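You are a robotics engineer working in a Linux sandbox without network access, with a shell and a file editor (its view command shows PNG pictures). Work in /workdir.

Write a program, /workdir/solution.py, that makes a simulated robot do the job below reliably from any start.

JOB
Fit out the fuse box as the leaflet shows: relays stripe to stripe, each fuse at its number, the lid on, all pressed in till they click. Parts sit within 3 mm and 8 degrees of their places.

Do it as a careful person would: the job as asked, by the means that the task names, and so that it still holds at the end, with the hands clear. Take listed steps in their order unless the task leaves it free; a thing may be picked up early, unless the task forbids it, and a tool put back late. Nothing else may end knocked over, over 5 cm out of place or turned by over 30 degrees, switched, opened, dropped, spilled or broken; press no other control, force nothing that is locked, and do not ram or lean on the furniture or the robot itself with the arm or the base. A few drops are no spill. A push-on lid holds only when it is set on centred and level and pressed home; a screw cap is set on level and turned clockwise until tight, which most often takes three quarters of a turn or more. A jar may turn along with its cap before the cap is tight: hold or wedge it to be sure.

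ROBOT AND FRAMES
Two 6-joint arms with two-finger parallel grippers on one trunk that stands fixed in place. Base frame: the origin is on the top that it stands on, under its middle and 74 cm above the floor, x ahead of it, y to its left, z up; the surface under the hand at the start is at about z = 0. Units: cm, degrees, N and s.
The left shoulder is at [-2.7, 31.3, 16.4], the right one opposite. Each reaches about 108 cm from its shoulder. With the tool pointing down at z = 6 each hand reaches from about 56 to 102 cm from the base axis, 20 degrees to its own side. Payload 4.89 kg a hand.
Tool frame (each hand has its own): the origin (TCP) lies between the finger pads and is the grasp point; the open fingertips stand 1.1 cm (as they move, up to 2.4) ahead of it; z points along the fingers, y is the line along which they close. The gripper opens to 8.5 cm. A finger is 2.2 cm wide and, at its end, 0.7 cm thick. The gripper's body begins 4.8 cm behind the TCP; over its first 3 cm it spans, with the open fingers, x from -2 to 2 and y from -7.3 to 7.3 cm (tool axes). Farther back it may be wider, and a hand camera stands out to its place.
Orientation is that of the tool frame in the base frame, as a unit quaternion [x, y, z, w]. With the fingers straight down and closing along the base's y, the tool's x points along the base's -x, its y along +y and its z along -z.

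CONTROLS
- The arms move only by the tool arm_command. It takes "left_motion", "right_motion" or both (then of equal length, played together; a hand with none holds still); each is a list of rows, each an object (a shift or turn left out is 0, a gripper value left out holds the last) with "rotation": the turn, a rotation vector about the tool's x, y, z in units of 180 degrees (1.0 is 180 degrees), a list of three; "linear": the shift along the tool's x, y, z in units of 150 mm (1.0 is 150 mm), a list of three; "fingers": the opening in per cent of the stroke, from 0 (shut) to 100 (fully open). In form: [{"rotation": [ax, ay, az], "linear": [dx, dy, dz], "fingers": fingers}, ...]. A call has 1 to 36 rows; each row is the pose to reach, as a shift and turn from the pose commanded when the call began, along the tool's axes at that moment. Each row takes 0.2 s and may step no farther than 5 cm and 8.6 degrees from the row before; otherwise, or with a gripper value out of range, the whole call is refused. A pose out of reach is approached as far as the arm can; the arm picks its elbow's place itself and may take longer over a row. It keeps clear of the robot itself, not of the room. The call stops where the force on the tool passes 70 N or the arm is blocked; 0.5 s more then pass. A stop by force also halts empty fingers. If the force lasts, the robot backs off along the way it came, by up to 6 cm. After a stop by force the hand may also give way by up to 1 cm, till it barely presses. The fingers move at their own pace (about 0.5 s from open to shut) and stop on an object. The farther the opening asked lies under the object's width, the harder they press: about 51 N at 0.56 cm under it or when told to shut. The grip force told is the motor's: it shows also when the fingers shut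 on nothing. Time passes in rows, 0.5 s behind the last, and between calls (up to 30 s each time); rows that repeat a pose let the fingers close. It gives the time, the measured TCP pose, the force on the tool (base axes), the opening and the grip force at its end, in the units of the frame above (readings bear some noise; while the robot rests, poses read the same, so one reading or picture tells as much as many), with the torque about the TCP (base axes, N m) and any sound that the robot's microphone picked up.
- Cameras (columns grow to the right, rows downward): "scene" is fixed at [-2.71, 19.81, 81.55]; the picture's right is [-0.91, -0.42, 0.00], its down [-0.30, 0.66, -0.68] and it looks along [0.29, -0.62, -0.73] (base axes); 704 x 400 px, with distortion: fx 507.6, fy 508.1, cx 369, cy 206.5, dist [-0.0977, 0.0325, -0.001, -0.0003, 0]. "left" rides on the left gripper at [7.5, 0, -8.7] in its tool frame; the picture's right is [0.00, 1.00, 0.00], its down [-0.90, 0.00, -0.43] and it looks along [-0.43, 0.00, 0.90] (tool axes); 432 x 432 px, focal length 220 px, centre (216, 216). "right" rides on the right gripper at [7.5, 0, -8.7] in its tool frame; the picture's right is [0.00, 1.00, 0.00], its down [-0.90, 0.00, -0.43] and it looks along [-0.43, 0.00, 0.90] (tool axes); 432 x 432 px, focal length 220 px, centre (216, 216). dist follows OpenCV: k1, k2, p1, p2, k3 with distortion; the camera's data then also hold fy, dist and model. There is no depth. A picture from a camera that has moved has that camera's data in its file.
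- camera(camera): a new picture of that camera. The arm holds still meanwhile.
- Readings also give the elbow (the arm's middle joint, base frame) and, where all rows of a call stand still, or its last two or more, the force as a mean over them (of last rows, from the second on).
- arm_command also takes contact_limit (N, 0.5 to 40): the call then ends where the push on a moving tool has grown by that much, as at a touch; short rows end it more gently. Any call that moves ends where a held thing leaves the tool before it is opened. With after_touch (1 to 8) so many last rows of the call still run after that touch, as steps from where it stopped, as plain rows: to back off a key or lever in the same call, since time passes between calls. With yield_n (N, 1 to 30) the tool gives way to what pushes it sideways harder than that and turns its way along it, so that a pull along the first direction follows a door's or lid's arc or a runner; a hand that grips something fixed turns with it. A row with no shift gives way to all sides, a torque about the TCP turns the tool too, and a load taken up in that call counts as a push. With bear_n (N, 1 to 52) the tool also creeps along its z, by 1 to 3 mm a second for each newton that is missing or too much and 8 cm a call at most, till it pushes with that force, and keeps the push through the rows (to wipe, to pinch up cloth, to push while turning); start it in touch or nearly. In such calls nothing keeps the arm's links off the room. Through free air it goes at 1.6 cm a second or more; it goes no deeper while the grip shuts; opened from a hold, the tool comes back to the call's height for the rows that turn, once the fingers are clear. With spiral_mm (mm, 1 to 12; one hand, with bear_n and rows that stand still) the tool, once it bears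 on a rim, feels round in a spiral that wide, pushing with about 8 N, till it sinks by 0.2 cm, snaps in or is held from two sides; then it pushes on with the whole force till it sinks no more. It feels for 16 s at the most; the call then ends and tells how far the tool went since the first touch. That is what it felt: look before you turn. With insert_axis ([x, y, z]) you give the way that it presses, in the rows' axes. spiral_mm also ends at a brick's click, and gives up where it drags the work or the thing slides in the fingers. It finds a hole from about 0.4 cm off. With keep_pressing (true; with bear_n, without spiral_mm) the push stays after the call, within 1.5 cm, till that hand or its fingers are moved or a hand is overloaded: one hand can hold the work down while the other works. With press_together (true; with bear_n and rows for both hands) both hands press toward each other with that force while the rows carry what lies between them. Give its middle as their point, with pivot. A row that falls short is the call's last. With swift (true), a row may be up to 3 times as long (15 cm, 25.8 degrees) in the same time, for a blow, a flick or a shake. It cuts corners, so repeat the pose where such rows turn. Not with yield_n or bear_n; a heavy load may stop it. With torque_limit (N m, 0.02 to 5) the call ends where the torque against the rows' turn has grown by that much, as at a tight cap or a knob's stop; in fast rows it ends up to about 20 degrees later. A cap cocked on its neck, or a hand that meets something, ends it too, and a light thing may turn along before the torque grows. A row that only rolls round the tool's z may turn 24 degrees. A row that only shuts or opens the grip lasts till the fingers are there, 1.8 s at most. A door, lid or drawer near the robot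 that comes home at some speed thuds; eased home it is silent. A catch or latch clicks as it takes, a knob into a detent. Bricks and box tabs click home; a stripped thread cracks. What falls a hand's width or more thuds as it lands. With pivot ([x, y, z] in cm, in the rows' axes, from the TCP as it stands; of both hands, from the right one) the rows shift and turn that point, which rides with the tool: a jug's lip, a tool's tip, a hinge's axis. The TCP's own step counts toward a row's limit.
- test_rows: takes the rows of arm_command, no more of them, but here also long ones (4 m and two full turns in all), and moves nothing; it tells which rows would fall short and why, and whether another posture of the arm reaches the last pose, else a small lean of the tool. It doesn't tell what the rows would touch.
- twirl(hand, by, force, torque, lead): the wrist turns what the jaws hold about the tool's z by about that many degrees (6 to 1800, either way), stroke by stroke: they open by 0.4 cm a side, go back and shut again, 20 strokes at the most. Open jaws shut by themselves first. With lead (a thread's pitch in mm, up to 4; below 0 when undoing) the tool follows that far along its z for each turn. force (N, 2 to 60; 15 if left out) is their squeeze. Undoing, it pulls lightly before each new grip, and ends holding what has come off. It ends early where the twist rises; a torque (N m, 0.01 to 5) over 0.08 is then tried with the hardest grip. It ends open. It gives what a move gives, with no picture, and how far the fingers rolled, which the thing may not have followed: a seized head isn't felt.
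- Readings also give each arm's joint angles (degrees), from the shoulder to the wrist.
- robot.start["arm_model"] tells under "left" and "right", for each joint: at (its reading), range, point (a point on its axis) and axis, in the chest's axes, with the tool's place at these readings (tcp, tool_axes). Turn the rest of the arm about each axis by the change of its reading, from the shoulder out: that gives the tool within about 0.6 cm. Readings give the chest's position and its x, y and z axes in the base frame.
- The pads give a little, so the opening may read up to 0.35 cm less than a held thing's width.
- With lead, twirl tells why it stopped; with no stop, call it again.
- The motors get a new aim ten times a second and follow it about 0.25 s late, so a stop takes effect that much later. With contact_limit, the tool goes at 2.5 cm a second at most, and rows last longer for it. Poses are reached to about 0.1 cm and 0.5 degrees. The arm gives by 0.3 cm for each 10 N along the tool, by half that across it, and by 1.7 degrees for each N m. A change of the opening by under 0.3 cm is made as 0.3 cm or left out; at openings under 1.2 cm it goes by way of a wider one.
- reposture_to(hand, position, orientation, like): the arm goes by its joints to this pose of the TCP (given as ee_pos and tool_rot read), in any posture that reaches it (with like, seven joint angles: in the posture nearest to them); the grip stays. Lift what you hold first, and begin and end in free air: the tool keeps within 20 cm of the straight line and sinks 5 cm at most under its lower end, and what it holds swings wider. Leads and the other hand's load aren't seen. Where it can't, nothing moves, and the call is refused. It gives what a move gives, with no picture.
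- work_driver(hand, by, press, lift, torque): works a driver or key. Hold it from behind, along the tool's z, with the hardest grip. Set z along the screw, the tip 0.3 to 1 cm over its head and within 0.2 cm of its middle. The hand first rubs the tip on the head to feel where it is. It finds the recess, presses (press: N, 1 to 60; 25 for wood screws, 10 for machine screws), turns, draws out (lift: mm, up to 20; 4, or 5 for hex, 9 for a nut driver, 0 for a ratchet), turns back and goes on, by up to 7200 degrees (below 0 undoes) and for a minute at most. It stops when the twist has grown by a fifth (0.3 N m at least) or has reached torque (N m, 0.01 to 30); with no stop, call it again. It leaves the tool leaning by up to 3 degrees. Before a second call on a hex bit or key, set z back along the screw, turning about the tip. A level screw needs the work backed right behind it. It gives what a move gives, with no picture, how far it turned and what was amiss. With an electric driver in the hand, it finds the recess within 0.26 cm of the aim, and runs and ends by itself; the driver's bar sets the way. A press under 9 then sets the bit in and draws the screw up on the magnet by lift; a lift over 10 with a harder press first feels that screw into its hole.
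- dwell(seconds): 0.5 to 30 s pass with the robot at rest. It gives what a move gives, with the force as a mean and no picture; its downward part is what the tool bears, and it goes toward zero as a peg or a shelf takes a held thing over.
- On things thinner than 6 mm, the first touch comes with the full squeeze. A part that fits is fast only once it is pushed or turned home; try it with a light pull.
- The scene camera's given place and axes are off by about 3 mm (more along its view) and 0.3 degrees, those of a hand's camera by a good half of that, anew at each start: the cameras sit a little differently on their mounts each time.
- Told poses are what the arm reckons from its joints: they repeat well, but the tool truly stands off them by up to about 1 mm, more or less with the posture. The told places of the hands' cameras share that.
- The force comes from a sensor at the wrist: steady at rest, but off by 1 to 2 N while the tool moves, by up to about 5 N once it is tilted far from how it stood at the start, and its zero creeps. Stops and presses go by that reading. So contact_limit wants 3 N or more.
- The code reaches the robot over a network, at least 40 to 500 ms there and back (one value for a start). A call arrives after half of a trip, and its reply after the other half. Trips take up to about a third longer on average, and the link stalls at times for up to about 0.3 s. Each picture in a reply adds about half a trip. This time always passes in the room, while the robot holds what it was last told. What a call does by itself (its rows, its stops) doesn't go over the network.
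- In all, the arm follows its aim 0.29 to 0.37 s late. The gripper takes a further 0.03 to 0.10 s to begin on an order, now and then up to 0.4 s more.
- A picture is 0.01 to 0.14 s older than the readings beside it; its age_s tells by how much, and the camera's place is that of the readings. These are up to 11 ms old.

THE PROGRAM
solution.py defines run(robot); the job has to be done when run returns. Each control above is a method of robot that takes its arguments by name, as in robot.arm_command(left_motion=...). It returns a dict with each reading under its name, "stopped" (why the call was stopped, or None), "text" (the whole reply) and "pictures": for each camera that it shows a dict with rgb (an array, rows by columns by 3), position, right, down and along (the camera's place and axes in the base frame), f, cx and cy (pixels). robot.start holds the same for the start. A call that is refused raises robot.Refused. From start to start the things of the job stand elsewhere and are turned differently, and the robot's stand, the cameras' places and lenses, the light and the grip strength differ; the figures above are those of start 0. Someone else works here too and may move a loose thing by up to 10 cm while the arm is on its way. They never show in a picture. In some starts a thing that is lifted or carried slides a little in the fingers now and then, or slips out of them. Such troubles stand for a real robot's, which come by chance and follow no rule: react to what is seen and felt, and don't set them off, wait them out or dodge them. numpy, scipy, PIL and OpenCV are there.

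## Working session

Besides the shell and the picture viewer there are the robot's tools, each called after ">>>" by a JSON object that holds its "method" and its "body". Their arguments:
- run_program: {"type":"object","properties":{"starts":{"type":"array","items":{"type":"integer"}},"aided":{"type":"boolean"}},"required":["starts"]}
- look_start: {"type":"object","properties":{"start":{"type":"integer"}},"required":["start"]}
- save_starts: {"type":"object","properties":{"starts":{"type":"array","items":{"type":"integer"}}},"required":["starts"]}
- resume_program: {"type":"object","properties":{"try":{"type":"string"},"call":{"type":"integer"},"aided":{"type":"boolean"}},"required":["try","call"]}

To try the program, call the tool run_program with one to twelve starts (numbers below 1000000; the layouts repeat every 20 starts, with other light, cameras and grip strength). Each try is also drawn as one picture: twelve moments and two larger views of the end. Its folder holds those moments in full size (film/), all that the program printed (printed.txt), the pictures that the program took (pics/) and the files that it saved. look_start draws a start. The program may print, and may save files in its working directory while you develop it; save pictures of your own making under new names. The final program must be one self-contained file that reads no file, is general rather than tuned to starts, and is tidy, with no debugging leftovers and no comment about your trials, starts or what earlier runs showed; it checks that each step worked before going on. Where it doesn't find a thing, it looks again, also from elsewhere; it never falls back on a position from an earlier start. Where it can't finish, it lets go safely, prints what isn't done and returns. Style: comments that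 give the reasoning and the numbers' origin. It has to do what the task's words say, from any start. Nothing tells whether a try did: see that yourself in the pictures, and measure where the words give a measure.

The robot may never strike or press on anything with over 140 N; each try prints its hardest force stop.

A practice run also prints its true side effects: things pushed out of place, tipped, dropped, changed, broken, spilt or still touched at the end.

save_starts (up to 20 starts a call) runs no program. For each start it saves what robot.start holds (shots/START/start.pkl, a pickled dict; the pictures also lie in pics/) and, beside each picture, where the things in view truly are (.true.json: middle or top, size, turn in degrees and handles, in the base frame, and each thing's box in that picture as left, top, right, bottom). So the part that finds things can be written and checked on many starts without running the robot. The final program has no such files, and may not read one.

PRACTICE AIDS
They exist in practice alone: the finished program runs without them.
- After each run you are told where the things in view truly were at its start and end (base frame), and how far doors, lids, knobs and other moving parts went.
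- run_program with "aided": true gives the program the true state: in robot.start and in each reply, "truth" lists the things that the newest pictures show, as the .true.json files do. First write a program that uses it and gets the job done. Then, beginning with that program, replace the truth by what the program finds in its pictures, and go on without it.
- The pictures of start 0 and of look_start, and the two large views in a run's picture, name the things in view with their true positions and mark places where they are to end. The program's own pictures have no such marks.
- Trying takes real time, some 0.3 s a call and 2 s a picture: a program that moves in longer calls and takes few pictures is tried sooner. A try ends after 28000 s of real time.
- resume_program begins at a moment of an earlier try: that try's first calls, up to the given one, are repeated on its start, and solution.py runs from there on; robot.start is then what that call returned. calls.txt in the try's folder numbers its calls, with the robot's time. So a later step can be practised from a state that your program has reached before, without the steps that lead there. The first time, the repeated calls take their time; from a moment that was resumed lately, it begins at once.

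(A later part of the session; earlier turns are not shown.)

```bash
cd /workdir && cat src/b_vision.py
```

```text
# --------------------------------------------------------------------------------------- pictures

class View:
    """A picture of the hand camera. mount is the camera's place in the tool frame, if it is known."""

    def __init__(self, picture, tool, opening, mount=None):
        self.rgb = cv2.GaussianBlur(picture["rgb"].astype(np.float32), (0, 0), 0.6)
        self.tool, self.opening = tool, opening
        self.axes = np.array([picture[k] for k in ("right", "down", "along")], float).T
        self.position = np.array(picture["position"]) if mount is None else apply(tool, mount)
        self.f = picture["f"]
        self.centre = np.array([picture["cx"], picture["cy"]]) - 0.5

    def project(self, points):
        p = (points - self.position) @ self.axes
        return self.centre + self.f * p[..., :2] / np.maximum(p[..., 2:], 1e-3)

    def shows(self, points):
        """Whether points lie in the picture and clear of the gripper, which begins at row 235."""
        col, row = np.moveaxis(self.project(points), -1, 0)
        off_middle = abs(col - self.centre[0])
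        between = off_middle < self.f * self.opening / 2 / 12    # the fingertips are 12 cm away
        return (off_middle < 205) & (row > 10) & (row < np.where(between, 330, 235))

    def middle(self, z):
        """A level frame at height z, in the middle of the picture's free part (row 150)."""
        ray = self.axes @ (0, (150 - self.centre[1]) / self.f, 1)
        return pose(self.position + ray * (z - self.position[2]) / ray[2])

    def plan(self, frame, half_x, half_y, step):
        """The xy plane of a frame as seen from above: rows run along x, columns along y."""
        q = self.project(apply(frame, grid(half_x, half_y, step))).astype(np.float32)
        return cv2.remap(self.rgb, q, None, cv2.INTER_LINEAR, borderMode=cv2.BORDER_REPLICATE)

    def colour(self, frame, x, y, half_x, half_y):
        return np.median(self.plan(frame @ pose((x, y, 0)), half_x, half_y, 0.05), (0, 1))


def camera_mount(view):
    """The camera's place in the tool frame, judged by the fully open finger pads.

    The told place errs by about as much as a slot forgives. Each pad shows a light side face at
    x = 1.1, from 4.37 to 4.88 off the middle and back to z = -2.6. Three of its edges border on
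    the dark gripper, so the background doesn't matter. None if an edge isn't there.
    """
    edges = []
    for side in (1, -1):
        line = [(1.1, side * y, z) for y, z in ((4.88, -0.6), (4.88, -2.6), (4.37, -2.6), (4.37, 0.8))][::-side]
        edges += [np.linspace(a, b, 12)[1:-1] for a, b in zip(line, line[1:])]
    slopes = [cv2.Sobel(view.rgb.mean(2), cv2.CV_32F, *order) / 8 for order in ((1, 0), (0, 1))]
    error = np.zeros(3)
    for reach, step in ((0.72, 0.06), (0.06, 0.02), (0.02, 0.005)):    # a pixel is about 0.04 cm there
        trials = error + np.array(list(product(ticks(reach, step), repeat=3)))
        q = view.project(apply(view.tool, np.array(edges) + trials[:, None, None]))
        run = q[:, :, -1] - q[:, :, 0]
        flat = q.reshape(len(q), -1, 2).astype(np.float32)
        dx, dy = (cv2.remap(s, flat, None, cv2.INTER_LINEAR).reshape(q.shape[:3]).mean(2) for s in slopes)
        across = np.maximum(dx * run[..., 1] - dy * run[..., 0], 0) / np.linalg.norm(run, axis=-1)
        best = np.sqrt(across).sum(1).argmax()    # the root keeps one strong edge from outvoting the rest
        error = trials[best]
    return apply(inv(view.tool), view.position) - error if across[best].min() > 2 else None


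# ------------------------------------------------------------------------------- matching patterns

def lettering(text, height, x=0.0, y=0.0, yaw=0.0):
    """Pen lines, each with its width, of bold text centred on (x, y). At yaw 0 it reads along +x."""
    pen, pitch = 0.2 * height, 0.78 * height
    lines = []
    for k, character in enumerate(text):
        unit = np.array([(int(a), int(b), 4) for a, b in STROKES[character].split()]) / 8 - 0.5
        line = unit * (0.68 * height - pen, height - pen, 0) + ((k - (len(text) - 1) / 2) * pitch, 0, 0)
        lines.append((apply(turned((x, y, 0), yaw), line)[:, :2], pen))
    return lines


def rectangle(length, width, x=0.0, y=0.0):
    """A rectangle as a closed line."""
    return np.array([(-1, -1), (-1, 1), (1, 1), (1, -1), (-1, -1)]) * (length / 2, width / 2) + (x, y)


def paint(half, step, lines=(), shapes=(), blur=0.07):
    """Draw pen lines and the convex hulls of shapes as View.plan would show them."""
    fine = 4
    points = grid(*half, step)
    canvas = np.zeros((len(points) * fine, points.shape[1] * fine), np.uint8)

    def pixels(p):
        return np.round((p - points[0, 0, :2]) / step * fine + fine // 2).astype(np.int32)[:, ::-1]

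    for line, pen in lines:
        cv2.polylines(canvas, [pixels(line)], False, 1, max(1, round(pen / step * fine)))
    for shape in shapes:
        cv2.fillConvexPoly(canvas, cv2.convexHull(pixels(shape)), 1)
    blurred = cv2.GaussianBlur(canvas.astype(np.float32), (0, 0), blur / step * fine)
    return blurred[fine // 2::fine, fine // 2::fine]


def matches(view, around, reach, yaws, areas, step, count=1, edges=False):
    """The best places of a pattern in the plane of a frame, within reach of it, as (score, frame).

    The pattern is a list of painted areas, each of a colour of its own. The score, from 0 to 1, is
    the share of the picture's variance that they explain, so light and colour cast don't change
    it. A little noise is added to that variance to keep blank patches out. With edges, only detail
    under about 4 mm counts, which leaves out the soft border of a shadow.
    """
    def detail(image):
        return image - cv2.GaussianBlur(image, (0, 0), 0.4 / step, borderType=cv2.BORDER_REPLICATE) if edges else image

    areas = [detail(area) for area in areas]
    noise = 2 if edges else 3    # grey levels
    rows, cols = areas[0].shape
    basis, weights, _ = np.linalg.svd(np.array([(a - a.mean()).ravel() for a in areas]).T, full_matrices=False)
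    units = (basis.T[weights > 0.01 * weights[0]] / np.sqrt(rows * cols)).astype(np.float32)
    points = grid(reach, reach, step)
    half = points[-1, -1, :2] + np.array([rows // 2, cols // 2]) * step
    found = []
    for yaw in yaws:
        frame = around @ turned((0, 0, 0), yaw)
        plan = detail(view.plan(frame, *half, step))
        explained = sum(cv2.filter2D(plan, -1, unit.reshape(rows, cols)) ** 2 for unit in units)
        variance = cv2.blur(plan * plan, (cols, rows)) - cv2.blur(plan, (cols, rows)) ** 2
        score = (explained.sum(-1) / (variance + noise ** 2).sum(-1))[rows // 2:-(rows // 2), cols // 2:-(cols // 2)]
        if count > 1:
            score *= view.shows(apply(frame, points))
        peaks = np.flatnonzero(score == cv2.dilate(score, np.ones((7, 7))))
        for peak in peaks[np.argsort(-score.flat[peaks])[:count]]:
            found.append((float(score.flat[peak]), frame @ pose(points.reshape(-1, 3)[peak])))
    best = []
    for score, frame in sorted(found, key=lambda match: -match[0]):
        if len(best) < count and all(apart(frame, other) > 1.5 for _, other in best):
            best.append((score, frame))
    return best


# ------------------------------------------------------------------------------------ the empty box

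def panel_marks(step, blur):
    """The panel's white outlines and stripes, and the dark holes of the fuses' slots."""
    half = (5.3, 7.7)
    outlines = [(rectangle(3.15, 1.15, *p), 0.1) for p in FUSE_PLACES]
    outlines += [(rectangle(3.15, 3.15, *p), 0.1) for p in RELAY_PLACES]
    outlines += [line for _, y in FUSE_PLACES for line in lettering("60", 0.86, NUMBER_X, y, -90)]
    stripes = [rectangle(0.46, 2.66, x - 1.94, y) for x, y in RELAY_PLACES]
    holes = [rectangle(1.05, 0.38, x + side, y) for x, y in FUSE_PLACES for side in (-0.8, 0.8)]
    return [paint(half, step, outlines, stripes, blur), paint(half, step, shapes=holes, blur=blur)]


def box_at(view, frame):
    """The frame of the box whose panel lies about at frame, or None. Its size tells its level."""
    for step, reach, yaws, levels in ((0.1, 0.8, ticks(3, 1), ticks(0.9, 0.3)),
                                      (0.04, 0.16, ticks(0.5, 0.25), ticks(0.16, 0.08))):
        marks = panel_marks(step, 0.07)
        score, frame = max((matches(view, lifted(frame, dz), reach, yaws, marks, step)[0] for dz in levels),
                           key=lambda match: match[0])
    return frame if score > 0.3 else None


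def find_box(view):
    rough = matches(view, view.middle(PANEL_HEIGHT), 20, np.arange(0, 360, 5), panel_marks(0.2, 0.15), 0.2, count=2)
    return box_at(view, rough[0][1])


def read_numbers(view, box):
    """The numbers at the six slots, from the left, or None if one of them isn't plain."""
    numbers = list(FUSE_HUES)
    prints = [[paint((0.5, 0.7), 0.04, lettering(number, 0.86, yaw=-90))] for number in numbers]
    scores = np.array([[matches(view, box @ pose((NUMBER_X, y, 0)), 0.12, [0], pattern, 0.04)[0][0]
                        for pattern in prints] for _, y in FUSE_PLACES])
    slots, best = linear_sum_assignment(-scores)    # each number is there once
    return [numbers[k] for k in best] if scores[slots, best].min() > 0.5 else None


# ---------------------------------------------------------------------------------------- the parts

RELAY_TEXT_X, RELAY_STRIPE_X = 0.35, -0.9


def wording(kind, name, x=0.0):
    """The text on a part's top, centred on x: a fuse's number, or a relay's "12 V"."""
    if kind is FUSE:
        return lettering(name[-2:], 0.7, x)
    return lettering("12", 0.65, x, 0.42, -90) + lettering("V", 0.7, x, -0.6, -90)


def looks(kind, name, step, eye=None):
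    """The areas of a part that differ in colour: its top, its print and, seen from eye, its flanks."""
    half = (kind.length / 2 + kind.margin, kind.width / 2 + kind.margin)
    top = rectangle(kind.length, kind.width)
    areas = [paint(half, step, shapes=[top])]
    if kind is FUSE:
        areas.append(paint(half, step, wording(kind, name)))
    if kind is RELAY:
        areas.append(paint(half, step, wording(kind, name, RELAY_TEXT_X), [rectangle(0.56, 2.45, RELAY_STRIPE_X)]))
    if eye is not None:
        foot = top + (eye[:2] - top) * kind.flank / (eye[2] + kind.flank)
        areas.append(paint(half, step, shapes=[np.vstack([top, foot])]))
    return areas


def fit_looks(view, kind, name, frame):
    """Fit the whole look of a part near frame, first roughly and then finely."""
    for step, reach, yaws in ((0.08, kind.margin, ticks(9, 3)), (0.03, 0.12, ticks(2, 1))):
        areas = looks(kind, name, step, apply(inv(frame), view.position))
        score, frame = matches(view, frame, reach, yaws, areas, step, edges=True)[0]
    return Part(name, kind, frame, score)


def read(view, kind, names, frame, turns):
    """Of several names and turns of a part, the one whose text fits best: that score, and the part."""
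    x, half = (RELAY_TEXT_X, (0.6, 1.15)) if kind is RELAY else (0, (0.85, 0.35))
    readings = []
    for name, turn in product(names, turns):
        part = fit_looks(view, kind, name, frame @ turned((0, 0, 0), turn))
        text = [paint(half, 0.05, wording(kind, name))]
        readings.append((matches(view, part.frame @ pose((x, 0, 0)), 0.15, [0], text, 0.05, edges=True)[0][0], part))
    return max(readings, key=lambda reading: reading[0])


def hue(rgb):
    return np.degrees(np.arctan2(np.sqrt(3) * (rgb[1] - rgb[2]), 2 * rgb[0] - rgb[1] - rgb[2]))


def saturation(rgb):
    return np.ptp(rgb) / (max(rgb) + 1)


def fuse_at(view, frame):
    """The fuse whose top lies about at frame, or None.

    Glare pales a colour but leaves its hue within 10 degrees. That narrows it to one number, or for
    orange and brown to two, and the text decides. Outline and text together score 1.1 or more even
    where the yellow one's thin print is washed out; the edge of a wooden rack stays under 1.
    """
    body = (view.colour(frame, 1.0, 0, 0.2, 0.2) + view.colour(frame, -1.0, 0, 0.2, 0.2)) / 2
    names = [f"fuse {number}" for number, colour in FUSE_HUES.items() if abs(wrapped(hue(body) - colour)) < 15]
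    if not names or saturation(body) < 0.2:
        return None
    legible, fuse = read(view, FUSE, names, frame, (0, 180))
    return fuse if legible + fuse.score > 1.0 else None


def relay_at(view, frame):
    """The relay whose top lies about at frame, or None.

    Any bright edge may pass for the stripe, so the text decides which way round it stands: it
    scores 0.4 or more, and up to 0.3 when turned. The black top is a third as bright as the stripe,
    the grey one about two thirds; glare raises both, and may burn the grey one out to a white square.
    """
    if saturation(view.colour(frame, 0, 0, 1.0, 1.0)) > 0.35:
        return None
    legible, relay = read(view, RELAY, [UNREAD], frame, (0, 90, 180, 270))
    if legible > 0.35 and legible + relay.score > 0.85:
        body, stripe = (view.colour(relay.frame, x, 0, 0.15, 1.0).mean() for x in (1.0, RELAY_STRIPE_X))
        relay.name = "black relay" if body < 0.53 * stripe else "grey relay"
        return relay
    # A blank square has no front; take the one that needs the least turn of the hand.
    relay.frame = turned(relay.frame[:3, 3], twist(pose(), relay))
    return relay if relay.score > 0.45 and view.colour(relay.frame, 0, 0, 1.0, 1.0).mean() > 210 else None


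def lid_at(view, frame):
    """The lid whose handle lies about at frame, or None.

    Shadows are as dark as the handle, but only it has sharp edges all round: within 3 mm the log of
    the brightness drops by 0.35 or more, against 0.2 at a shadow's. Glare may wipe one side out.
    """
    lid = fit_looks(view, LID, "lid", frame)
    edges = []
    for half, across in (((4.6, 0.4), 1), ((2.0, 2.2), 0)):
        profile = np.log(view.plan(lid.frame, *half, 0.05).mean((across, 2)) + 1)
        steps = profile[6:] - profile[:-6]
        edges += [-steps[:len(steps) // 2].min(), steps[len(steps) // 2:].max()]
    ends = apply(lid.frame, [(side * LID.length / 2, 0, 0) for side in (1, -1)])
    grey = saturation(view.colour(lid.frame, 0, 0, 2.2, 0.5)) < 0.38
    return lid if lid.score > 0.45 and sorted(edges)[1] > 0.28 and grey and view.shows(ends).all() else None


PART_AT = {FUSE: fuse_at, RELAY: relay_at, LID: lid_at}


def find_parts(view, kind, level):
    """All parts of a kind in a picture whose tops lie at a level, best first."""
    step = kind.margin / 3.2
    yaws = np.arange(0, 360 if kind is RELAY else 180, 15)
    # The handle's edges are too few to find it by; it stands out as a dark patch.
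    rough = matches(view, view.middle(level), 22, yaws, looks(kind, "00", step), step, 10, edges=kind is not LID)
    parts = [PART_AT[kind](view, frame) for score, frame in rough if score > 0.25]
    return sorted(filter(None, parts), key=lambda part: -part.score)
```

```bash
cd /workdir && cat src/c_hand.py && cat src/d_job.py
```

```text
# ----------------------------------------------------------------------------------------- the hand

OPEN = 8.5


class Hand:
    """The right hand. Every move is reckoned from the measured pose, so errors don't add up."""

    def __init__(self, robot):
        self.robot, self.reading = robot, robot.start
        self.mounts = []    # the camera's place in the tool frame, from each picture of the open fingers
        self.column = np.array(robot.start["arm_model"]["right"]["point"][0][:2])    # the arm's first axis

    @property
    def pose(self):
        T = pose(self.reading["right_ee_pos"])
        T[:3, :3] = Rotation.from_quat(self.reading["right_tool_rot"]).as_matrix()
        return T

    @property
    def opening(self):
        return self.reading["right_width"]

    def holds(self, kind):
        """The pads give, so the opening may read 0.35 cm under the width."""
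        return -0.35 < self.opening - kind.width < 0.25

    def look(self):
        picture = self.robot.camera(camera="right")["pictures"]["right"]
        mount = camera_mount(View(picture, self.pose, self.opening)) if self.opening > OPEN - 0.1 else None
        if mount is not None:
            self.mounts.append(mount)
        return View(picture, self.pose, self.opening, np.median(self.mounts, 0) if self.mounts else None)

    def rows(self, poses, fingers=None):
        steps = [inv(self.pose) @ T for T in poses]
        grip = {} if fingers is None else {"fingers": fingers / OPEN * 100}
        return [{"linear": (D[:3, 3] / 15).tolist(), "rotation": (rotvec_of(D) / 180).tolist(), **grip} for D in steps]

    def command(self, rows, **options):
        self.reading = self.robot.arm_command(right_motion=rows, **options)

    def reaches(self, poses):
        return "fall short" not in self.robot.test_rows(right_motion=self.rows(poses))["text"]

    def move(self, *goals, step=4.0, fingers=None, **options):
        """Go straight from goal to goal, in rows of step and 8 degrees at most. False if stopped."""
        poses, start = [], self.pose
        for goal in goals:
            shift, turn = (inv(start) @ goal)[:3, 3], rotvec_of(inv(start) @ goal)
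            n = int(np.ceil(max(np.linalg.norm(shift) / step, np.linalg.norm(turn) / 8, 1)))
            poses += [start @ pose(shift * k / n, turn * k / n) for k in range(1, n + 1)]
            start = goal
        while poses:
            # A call takes 36 rows. The last one repeats its pose, so that the lagging arm catches up.
            call, poses = poses[:35], poses[35:]
            self.command(self.rows(call + call[-1:], fingers), **options)
            if self.reading["stopped"] or np.linalg.norm((self.pose - call[-1])[:3, 3]) > 0.8:
                return False
        return True

    def rise(self, height):
        """Slowly and straight up, so that blades slide out of their slits without jamming."""
        return self.move(lifted(self.pose, height), step=height / 3)

    def grip(self, opening):
        self.command([{"fingers": opening / OPEN * 100}] * 2)

    def route(self, start, goal, level):
        """Waypoints up to a level, across and down.

        The wrist would meet the arm's own column on a chord close by it, so longer ways bend out
        to 28 cm from it, and the tool has its new bearing by then.
        """
        up, over = (at_level(T, max(T[2, 3], level)) for T in (start, goal))
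        way = [up, over, goal]
        if apart(start, goal) > 8:
            via = (up[:3, 3] + over[:3, 3]) / 2
            radial = via[:2] - self.column
            via[:2] = self.column + radial * max(1, 28 / np.linalg.norm(radial))
            way.insert(1, pose(via - over[:3, 3]) @ over)
        return way

    def travel(self, goal, level, fingers=None):
        """Go to a goal by way of a level. False if stopped."""
        return self.move(*self.route(self.pose, goal, level), fingers=fingers)

    def try_travel(self, goal, level, fingers):
        """Travel there if all of the way is in reach. True if it arrived."""
        return self.reaches(self.route(self.pose, goal, level)) and self.travel(goal, level, fingers)

    def bear(self, force, rows, **options):
        """Bear straight down for so many rows of 0.2 s. True if something clicked."""
        down = self.pose[:3, :3].T @ (0, 0, -1)
        self.command([{"linear": [0, 0, 0]}] * rows, bear_n=force, insert_axis=down.tolist(), **options)
        return "snap" in self.reading.get("heard", "")

    def push(self, force):
        """Push down and ease off again, or the hand would spring ahead as it opens. True if it clicked."""
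        clicked = self.bear(force, 18)
        return self.bear(2, 8) or clicked


# ------------------------------------------------------------------------------------------ the job

# Views of the table within the right arm's reach. The first three, ahead and to both sides, show
# all of it. The others are for a second look: nearer, from in between, and at the table's far end.
LOOKOUTS = [tool_pose(p, 0, 12) for p in ((33, -45, 22), (28, -22, 20), (28, -68, 24), (31, -57, 17),
                                          (24, -78, 20), (38, -74, 28), (31, -33, 17), (26, -20, 14))]
# Close looks, as height over the grip and further lean. Glare that spoils one view has moved in
# the next, and the leaning hand throws its shadow on the part.
CLOSE_LOOKS = ((4.5, 0), (5, 18), (5, 32), (8, 0), (3.5, 25), (12, 0))


class Job:
    def __init__(self, robot):
        self.hand = Hand(robot)
        self.box = None
        self.seen = []      # parts that wait to be fitted
        self.origin = None  # the tool's pose where it took the part that it holds
        self.to_do = RELAY_ORDER + [f"fuse {number}" for number in FUSE_HUES] + ["lid"]

    @property
    def table(self):
        return self.box[2, 3] - PANEL_HEIGHT

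    def clear_level(self, depth=2.4):
        """The tool's level at which what hangs depth under it clears the seated relays by 2.5 cm."""
        return self.box[2, 3] + RELAY.seated + 2.5 + depth

    # ---- looking

    def views(self, lookouts):
        """Go to each of the lookouts that is in reach, and look."""
        for lookout in lookouts:
            if self.hand.try_travel(lookout, max(lookout[2, 3], 20), OPEN):
                yield self.hand.look()

    def measure_box(self, view):
        """If a picture shows the box, measure it from close above and return the slots' numbers."""
        rough = find_box(view)
        if rough is None:
            return None
        for close in self.views([rough @ tool_pose((2, 0, height), 0, 10) for height in (7, 10)]):
            box = box_at(close, rough)
            numbers = read_numbers(close, box) if box is not None and self.hand.mounts else None
            if numbers:
                self.box = box
                return numbers
        return None

    def survey(self):
        """Find the box and the parts round it. Returns the slots' numbers."""
        views, numbers = [], None
        for view in self.views(LOOKOUTS):
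            views.append(view)
            numbers = numbers or self.measure_box(view)
            if numbers and len(views) >= 3:
                for view, kind in product(views, PART_AT):
                    self.note_parts(view, kind)
                return numbers
        raise Unfinished("no fuse box with readable numbers was found")

    def note_parts(self, view, kind):
        """Remember the waiting parts of a kind that a picture shows, each from its best view."""
        for part in find_parts(view, kind, self.table + kind.stored):
            # Those in the box don't count, nor their pictures on the leaflet, 40 cm wide, behind it.
            x, y = (inv(self.box) @ part.frame)[:2, 3]
            if x > -PANEL_HALF[0] and abs(y) < (20 if x > PANEL_HALF[0] else PANEL_HALF[1]):
                continue
            known = [other for other in self.seen if other.kind is kind and apart(other.frame, part.frame) < 1.5]
            if all(part.score > other.score for other in known):
                self.seen = [other for other in self.seen if other not in known] + [part]

    def candidates(self, place):
        """Parts that may belong at a place, the likeliest first. When they run out, look round twice.

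        A name read from afar may be wrong, so the others of its kind are worth a close look too.
        """
        nearest_first = sorted(LOOKOUTS[:3], key=lambda lookout: apart(lookout, self.hand.pose))
        views = self.views((nearest_first + LOOKOUTS[3:]) * 2)
        while True:
            likely = [p for p in self.seen if p.name == place.name or p.kind is place.kind and not p.examined]
            if likely:
                part = max(likely, key=lambda p: (p.name == place.name, p.name == UNREAD, p.score))
                self.seen.remove(part)
                yield part
            elif view := next(views, None):
                self.note_parts(view, place.kind)
            else:
                return

    # ---- picking up

    def plan_grip(self, part, place):
        """The tool's pose in the part's frame, and the place's frame, such that both are in reach.

        Near the arm's column the wrist has to lean outwards. It leans about the line along which
        the fingers close, so the pads stay flat on the part. Fuses and the lid fit both ways round.
        """
        kind, hand = part.kind, self.hand
        leans = (0, 10, 25) if kind is LID else (10, 25, 38, 48)
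        options = []
        for lean, flip, turn in product(leans, (0, 180), (0,) if kind is RELAY else (0, 180)):
            # The pads are taken to bear 1.5 cm ahead of the tool's origin.
            grip = tool_pose((0, 0, -kind.pinch), flip, lean) @ pose((0, 0, -1.5))
            seat = place.frame @ turned((0, 0, 0), turn)
            yaws = np.array([yaw_of(part.frame @ grip), yaw_of(seat @ grip)])
            options.append((abs(yaws).sum() + abs(yaws[0] - yaws[1]) + 2 * lean, grip, seat))
        for _, grip, seat in sorted(options, key=lambda option: option[0]):
            take, put = lifted(part.frame @ grip, -0.3), lifted(seat @ grip, -0.3)
            level = self.clear_level(kind.height + grip[2, 3])
            if hand.reaches(hand.route(hand.pose, take, self.clear_level()) + hand.route(take, put, level)):
                return grip, seat
        return None

    def examine(self, part, place):
        """The part as seen from just above, with the plan for its grip. None if it isn't there.

        One look will do, except for the grey relay. Glare can make a black one look grey, so that
        takes two looks. If it shows only as a white square it takes four, in the hope of seeing its
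        stripe; failing that, the keyed socket will take it the right way round only.
        """
        kind, evidence = part.kind, Counter()
        for height, lean in CLOSE_LOOKS:
            plan = self.plan_grip(part, place)
            if plan is None:
                return None
            above = lifted(part.frame @ plan[0], height) @ pose(rotvec=(0, lean, 0))
            arrived = self.hand.try_travel(above, self.clear_level(), kind.gap)
            if arrived and (found := PART_AT[kind](self.hand.look(), part.frame)):
                name = "grey relay" if found.name == UNREAD else found.name
                evidence[name] += {"grey relay": 0.5, UNREAD: 0.25}.get(found.name, 1)
                turn = twist(part.frame, found)
                centred = apart(part.frame, found.frame) < 0.5 and abs(turn) < 7    # else the look was askew
                part = Part(name, kind, turned(found.frame[:3, 3], yaw_of(part.frame) + turn), found.score, True)
                if centred and evidence[name] >= 1:
                    return part, *plan
        return None

    def take(self, part, grip):
        """Go down over a part and shut the fingers. True if they hold it; grip then is as it came out."""
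        hand, goal = self.hand, part.frame @ grip
        if hand.move(lifted(goal, 3.5), lifted(goal, 2.5), goal, step=1.5, contact_limit=8):
            hand.grip(0)
            if hand.holds(part.kind):
                # Shutting centres the part and squares it; along the pads it is where it was seen.
                grip[[0, 2], 3] = (inv(part.frame) @ hand.pose)[[0, 2], 3]
                self.origin = hand.pose
                return True
            hand.grip(part.kind.gap)
        hand.rise(4.5)
        return False

    def pick(self, place):
        """Take a part for a place. Returns the tool's pose at which it would be seated there."""
        misses = 0
        for candidate in self.candidates(place):
            if examined := self.examine(candidate, place):
                part, grip, seat = examined
                if part.name == place.name:
                    if self.take(part, grip):
                        return seat @ grip
                    misses += 1
                    if misses == 4:
                        raise Unfinished(f"the {place.name} couldn't be gripped")
                self.seen.append(part)
        raise Unfinished(f"no {place.name} was found standing within reach")

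    # ---- putting in

    def carry(self, kind, goal):
        """Bring the held part to 2.8 cm above a pose of the tool. False if it is lost or held up.

        Blades go in by 1.1 cm; the rest is for a part that has slid down in the fingers.
        """
        hand = self.hand
        hand.rise(2)
        if hand.holds(kind):
            hand.travel(lifted(goal, 5 if kind is LID else 3.5), self.clear_level(kind.height))
        if hand.holds(kind):
            hand.move(lifted(goal, 3.1), lifted(goal, 2.8), step=1.0, contact_limit=8)
        return hand.holds(kind) and apart(hand.pose, goal) < 0.5

    def insert(self, kind, seated):
        """From above its place, press the held part in till it clicks. seated is the tool's pose then.

        A part that stands on the rim of its slot is felt into it, in a wider spiral each time.
        """
        hand = self.hand
        for spiral in (4, 6, 9):
            if hand.push(45) or hand.bear(45, 3, spiral_mm=spiral) or hand.push(52):
                return True
            hand.rise(2.8)    # it may have gone in askew and jammed
            hand.move(lifted(seated, 3.1), lifted(seated, 2.8), step=1.0, contact_limit=8)
            if not hand.holds(kind):
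                break
        return False

    def put_back(self, kind):
        """Set a part that is still held down where it was taken, and let go."""
        hand = self.hand
        if hand.holds(kind):
            self.carry(kind, self.origin)
            hand.move(self.origin, step=0.5, contact_limit=5)
        hand.grip(kind.gap)
        hand.rise(4.5)

    def check(self, place):
        """Back away from a fitted part, and see that it sits within 3 mm and 8 degrees of its place."""
        hand, seated = self.hand, self.hand.pose
        for height in (4.5, 8, 12):
            hand.move(lifted(seated, height), step=2)
            part = PART_AT[place.kind](hand.look(), place.frame)
            if part and apart(part.frame, place.frame) < 0.3 and abs(twist(place.frame, part)) < 8:
                return
        raise Unfinished(f"the {place.name} isn't seen in its place")

    def fit(self, place):
        """Fetch a part and press it in. If it slips out or won't go in, begin again with a new grip."""
        kind = place.kind
        for _ in range(4):
            seated = self.pick(place)
            if self.carry(kind, seated) and self.insert(kind, seated):
                self.hand.grip(kind.gap)
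                self.check(place)
                self.to_do.remove(place.name)
                return
            self.put_back(kind)
        raise Unfinished(f"the {place.name} didn't click in")

    def work(self):
        fuses = [f"fuse {number}" for number in self.survey()]
        for kind, names, places in ((RELAY, RELAY_ORDER, RELAY_PLACES), (FUSE, fuses, FUSE_PLACES)):
            for name, (x, y) in zip(names, places):
                self.fit(Part(name, kind, self.box @ pose((x + SEAT_X, y, kind.seated))))
        self.fit(Part("lid", LID, self.box @ turned((0, 0, LID.seated), 90)))


def move_left_hand_aside(robot):
    """The idle hand starts where the right wrist may lean over the fuses: 15 cm left, 5 cm up."""
    shift = Rotation.from_quat(robot.start["left_tool_rot"]).inv().apply((0, 15, 5))
    robot.arm_command(left_motion=[{"linear": (shift / 15 * k / 5).tolist()} for k in range(1, 6)])


def run(robot):
    move_left_hand_aside(robot)
    job = Job(robot)
    try:
        job.work()
        print("Done: three relays, six fuses and the lid have clicked in.")
    except Unfinished as why:
        print(f"Not done: {why}. Still to fit: {', '.join(job.to_do)}.")
    job.hand.move(at_level(job.hand.pose, 24))    # the hand is empty by now, and goes up clear of it all
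```

```bash
cd /workdir && cat src/z_dev.py t.py; ls runs/022_start41 | head -80; tail -40 runs/022_start41/log.txt
```

```text
# ---- dev only
import builtins, pickle, time
np.set_printoptions(precision=2, suppress=True, linewidth=200)
def print(*a):
    with open('log.txt', 'a') as f: builtins.print(*a, file=f)
    if str(a[0]).startswith(('Done', 'Not', '!!')): builtins.print(*a, end='; ')
_n = [0]
def wrap(owner, name, after=None, before=None):
    f = getattr(owner, name) if owner else globals()[name]
    def g(*a, **k):
        if before: before(*a, **k)
        r = f(*a, **k)
        if after: after(r, *a, **k)
        return r
    setattr(owner, name, g) if owner else globals().__setitem__(name, g)
def sh(p): return p and f"{p.name}({p.frame[0,3]:.2f},{p.frame[1,3]:.2f},{p.frame[2,3]:.1f},{yaw_of(p.frame):.1f}|{p.score:.2f})"
_vi = View.__init__
def vi(self, picture, *a): _vi(self, picture, *a); self.picture = picture
View.__init__ = vi
def saved(v, self):
    _n[0] += 1
    o = dict(pictures={'right': v.picture}, reading={k: x for k, x in self.reading.items() if k not in ('truth', 'pictures')}, cam=np.median(self.mounts, 0) if self.mounts else None)
    pickle.dump(o, open(f'v{_n[0]:02d}.pkl', 'wb')); cv2.imwrite(f'v{_n[0]:02d}.png', v.picture['rgb'][..., ::-1])
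    print(f'  look v{_n[0]:02d}', self.pose[:3, 3], self.mounts[-1] if self.mounts and self.opening > 8.4 else '')
wrap(Hand, 'look', saved)
_command = Hand.command
def command(self, rows, **o):
    goal = self.pose @ pose(np.array(rows[-1].get('linear', (0, 0, 0))) * 15)
    _command(self, rows, **o); r = self.reading
    extra = {k.replace('the right tool went since the first touch', 'went'): v for k, v in r.items() if not k.startswith(('left', 'right', 'chest', 'head', 'stopped')) and k not in ('text', 'truth', 'pictures', 'clock')}
    print(f'  {r["clock"]:.0f}s n{len(rows)}', self.pose[:3, 3], 'err', (self.pose - goal)[:3, 3], 'F', r['right_ft_force'], 'w', r['right_width'], list(o)[:1] or '', extra or '', 'STOP ' + r['stopped'][29:130] if r['stopped'] else '')
Hand.command = command
wrap(Hand, 'reaches', lambda r, *a: r or print('  out of reach'))
wrap(Hand, 'push', lambda r, *a: r or print('!! no click', a[1]))
wrap(Job, 'fit', before=lambda self, place: print('==', place.name))
wrap(Job, 'plan_grip', lambda r, self, part, place: print('  plan', sh(part), 'lean', round(np.degrees(np.arccos(-r[0][2, 2]))), 'yaws', round(yaw_of(part.frame @ r[0])), round(yaw_of(r[1] @ r[0]))) if r else print('!! no plan', sh(part)))
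wrap(Job, 'examine', lambda r, self, part, place: (print('  close', sh(r[0])), r[0].name == part.name == place.name or print('!! renamed', part.name, '>', r[0].name, 'for', place.name)) if r else print('!! gone', sh(part)))
wrap(Job, 'survey', lambda r, self: print('survey', r, self.box[:3, 3], round(yaw_of(self.box), 2), [sh(p) for p in self.seen]))
wrap(Job, 'take', lambda r, self, part, grip: r or print('!! missed', part.name))
wrap(Job, 'put_back', before=lambda self, kind: print('!! put back' if self.hand.holds(kind) else '!! slipped', self.hand.pose[:3, 3]))
for _k, _f in list(PART_AT.items()):
    def _g(view, frame, _f=_f):
        r = _f(view, frame)
        if view.opening < 8: print('    reads', sh(r))
        return r
    PART_AT[_k] = _g
import pickle,time,sys
exec(open('/workdir/src/a_head.py').read()); exec(open('/workdir/src/b_vision.py').read())
np.set_printoptions(precision=2,suppress=True,linewidth=200)
def ld(f,mount=None):
    o=pickle.load(open(f,'rb')); r=o['reading']
    T=np.eye(4);T[:3,:3]=Rotation.from_quat(r['right_tool_rot']).as_matrix();T[:3,3]=r['right_ee_pos']
    v=View(o['pictures']['right'],T,r['right_width'],o.get('cam',mount)); v.o=o; return v
_m={}
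def lc(s,n,run='009'):
    d=f'/workdir/runs/{run}_start{s}'
    if d not in _m: _m[d]=camera_mount(ld(d+'/s0.pkl'))
    return ld(f'{d}/{n}.pkl',_m[d])
def sh(p): return f"{p.name}({p.frame[0,3]:.2f},{p.frame[1,3]:.2f},{yaw_of(p.frame):.1f}|{p.score:.2f})"
calls.txt
film
film.png
log.txt
pics
printed.txt
solution.py
v01.pkl
v01.png
v02.pkl
v02.png
v03.pkl
v03.png
v04.pkl
v04.png
v05.pkl
v05.png
v06.pkl
v06.png
v07.pkl
v07.png
v08.pkl
v08.png
v09.pkl
v09.png
v10.pkl
v10.png
v11.pkl
v11.png
v12.pkl
v12.png
v13.pkl
v13.png
v14.pkl
v14.png
v15.pkl
v15.png
v16.pkl
v16.png
v17.pkl
v17.png
v18.pkl
v18.png
v19.pkl
v19.png
v20.pkl
v20.png
v21.pkl
v21.png
v22.pkl
v22.png
v23.pkl
v23.png
v24.pkl
v24.png
v25.pkl
v25.png
v26.pkl
v26.png
v27.pkl
v27.png
v28.pkl
v28.png
  278s n12 [ 23.2  -17.69   9.15] err [-0.07  0.01 -0.03] F [-0.1, 0.2, -0.5] w 1.97   
  look v23 [ 23.2  -17.69   9.15] 
    reads fuse 50(22.98,-17.67,4.0,1.0|0.81)
  close fuse 50(22.98,-17.67,4.0,1.0|0.81)
  281s n5 [ 23.26 -17.69   4.7 ] err [ 0.02 -0.03  0.02] F [0.5, 0.3, -0.4] w 1.97 ['contact_limit']  
  283s n2 [ 23.25 -17.69   4.7 ] err [-0.01  0.    0.  ] F [0.1, 0.5, -0.2] w 0.92   
  285s n5 [ 23.25 -17.68   6.67] err [ 0.    0.01 -0.03] F [0.1, 0.2, -0.9] w 0.92   
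  288s n14 [ 28.2  -51.68  10.88] err [0.13 0.06 0.08] F [0.4, 0.3, -0.7] w 0.92   
  290s n3 [ 28.1  -51.76  10.08] err [ 0.03 -0.02 -0.02] F [-0.1, 0.6, -0.6] w 0.92 ['contact_limit']  
  295s n18 [ 28.06 -51.73   7.28] err [-0.04  0.03 -2.8 ] F [-12.4, 12.0, 44.2] w 0.92 ['bear_n'] {'heard': 'snap'} 
  297s n8 [ 28.05 -51.71   7.28] err [-0.01  0.02  0.  ] F [0.1, 1.3, -0.4] w 0.92 ['bear_n']  
  299s n2 [ 28.1  -51.81   7.3 ] err [ 0.05 -0.1   0.02] F [-0.3, 0.5, -0.8] w 1.97   
  300s n4 [ 28.04 -51.74  11.76] err [-0.06  0.07 -0.04] F [0.2, 0.3, -0.9] w 1.97   
  look v24 [ 28.04 -51.74  11.76] 
    reads fuse 50(27.77,-51.77,6.6,0.2|0.67)
== lid
  plan lid(29.63,-69.87,6.5,110.0|0.63) lean 0 yaws -70 -90
  305s n15 [ 29.69 -69.89  11.86] err [ 0.06 -0.02  0.06] F [-0.3, 0.6, -0.5] w 4.48   
  look v25 [ 29.69 -69.89  11.86] 
    reads lid(29.64,-69.81,6.5,110.0|0.51)
  close lid(29.64,-69.81,6.5,110.0|0.51)
  309s n5 [ 29.66 -69.82   7.33] err [ 0.02 -0.01  0.03] F [0.2, -0.1, -0.1] w 4.48 ['contact_limit']  
  311s n2 [ 29.66 -69.82   7.34] err [0.   0.   0.01] F [-0.1, 0.7, -0.4] w 1.59   
  313s n5 [ 29.62 -69.8    9.27] err [-0.04  0.02 -0.07] F [0.0, 0.3, -2.3] w 1.59   
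  316s n12 [ 30.07 -45.02  15.9 ] err [ 0.09 -0.03 -0.04] F [-0.1, 0.7, -1.9] w 1.59   
  318s n4 [ 29.93 -45.01  13.77] err [-0.05 -0.02  0.03] F [0.0, 0.3, -1.6] w 1.59 ['contact_limit']  
  322s n18 [ 30.   -44.94  10.93] err [ 0.07  0.07 -2.84] F [-9.1, 11.4, 46.0] w 1.59 ['bear_n'] {'heard': 'snap'} 
  325s n8 [ 30.   -44.94  10.93] err [0. 0. 0.] F [-0.7, -1.1, -0.2] w 1.59 ['bear_n']  
  327s n2 [ 29.99 -44.93  10.81] err [-0.01  0.01 -0.12] F [-0.1, 0.1, -0.5] w 4.51   
  328s n4 [ 30.   -44.92  15.33] err [0.01 0.01 0.02] F [0.3, 0.1, -1.0] w 4.51   
  look v26 [ 30.   -44.92  15.33] 
    reads None
  330s n3 [ 29.99 -44.91  18.75] err [ 0.    0.02 -0.06] F [0.4, 0.5, -0.9] w 4.51   
  look v27 [ 29.99 -44.91  18.75] 
    reads None
  333s n4 [ 30.   -44.97  22.86] err [ 0.01 -0.04  0.05] F [-0.1, 0.7, -0.9] w 4.51   
  look v28 [ 30.   -44.97  22.86] 
    reads None
Not done: the lid isn't seen in its place. Still to fit: lid.
  335s n2 [ 30.   -44.95  24.04] err [0.   0.02 0.04] F [0.2, 0.4, -1.0] w 4.51   
```

```bash
cd /workdir && cat ev.py
```

```text
"""regression over all stored pictures: python3 ev.py 'runs/glob' [far]"""
from ds import *
import multiprocessing as mp,os,collections,t
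cv2.setNumThreads(1)
G=sys.argv[1:]
src=open('e6.py').read(); exec(src[src.index('SEAT='):src.index('def job')].replace("sorted(glob.glob('runs/01[1278]_start*'))","sorted(sum((glob.glob(g) for g in G),[]))").replace(" or 'Not done' in blk",""))
last=[0]; _read=t.read
def rd(*a):
    r=_read(*a); last[0]=r[0]; return r
t.read=rd
def job(d):
    f,n,fr,w=d; v=ld(f)
    if w!='far':
        k=kind_of(n.replace('none ','')); last[0]=0; p=PART_AT[k](v,fr@pose((0.1,-0.1,0)))
        return (f,n,w,p and p.name,p and (p.score,p.score+last[0],*(p.frame-fr)[:2,3],twist(fr,p)))
    k=kind_of(n); o=[]
    for p in find_parts(v,k,k.stored):
        x,y=p.frame[0,3]-30,p.frame[1,3]+45
        if x>-5.8 and abs(y)<(20 if x>5.8 else 8.2): continue
        m=min(RACK,key=lambda n:np.hypot(*(p.frame[:2,3]-RACK[n])))
        o.append((m if np.hypot(*(p.frame[:2,3]-RACK[m]))<0.8 and kind_of(m) is k else None,p.name,sh(p)))
    return (f,n,w,o)
D=seats()+[(*d,'close') for g in G for d in looks_of(g)]
D+=[(f'{d}/v{i:02d}.pkl',n,None,'far') for g in G for d in sorted(glob.glob(g)) for i,n in((3,'fuse'),(4,'relay'),(4,'lid'))]
with mp.Pool(2) as P: R=P.map(job,D,4)
for w in('close','seat'):
  for g in ('black','grey','fuse 20','fuse 70','fuse','lid','none'):
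    S=[r for r in R if r[1].startswith(g) and r[2]==w]; ok=[r for r in S if r[3]==r[1] or g=='none' and not r[3] or w=='seat' and r[3]]
    if not S: continue
    A=np.array([r[4] or (0,)*5 for r in ok])
    print(w,g,len(ok),'/',len(S),'score',np.percentile(A[:,0],[0,50]),'sum',np.percentile(A[:,1],[0,10]),'dx',np.percentile(A[:,2],[0,50,100]),'dy',np.percentile(A[:,3],[0,50,100]),'yaw',np.percentile(A[:,4],[0,100]))
    for r in [r for r in S if r not in ok][:10]: print('    ',r[0][5:],r[1],r[3],r[4] and np.array(r[4]))
for f,n,w,o in [r for r in R if r[2]=='far']:
    good=sum(m is not None for m,a,b in o) if n!='lid' else len(o)
    bad=[f'{m}?={b}' for m,a,b in o if n!='lid' and (m or '').replace('relay2','relay')!=a]
    if bad or good!={'fuse':6,'relay':3,'lid':1}[n]: print(f[5:],n,good,bad or [b for m,a,b in o])
```

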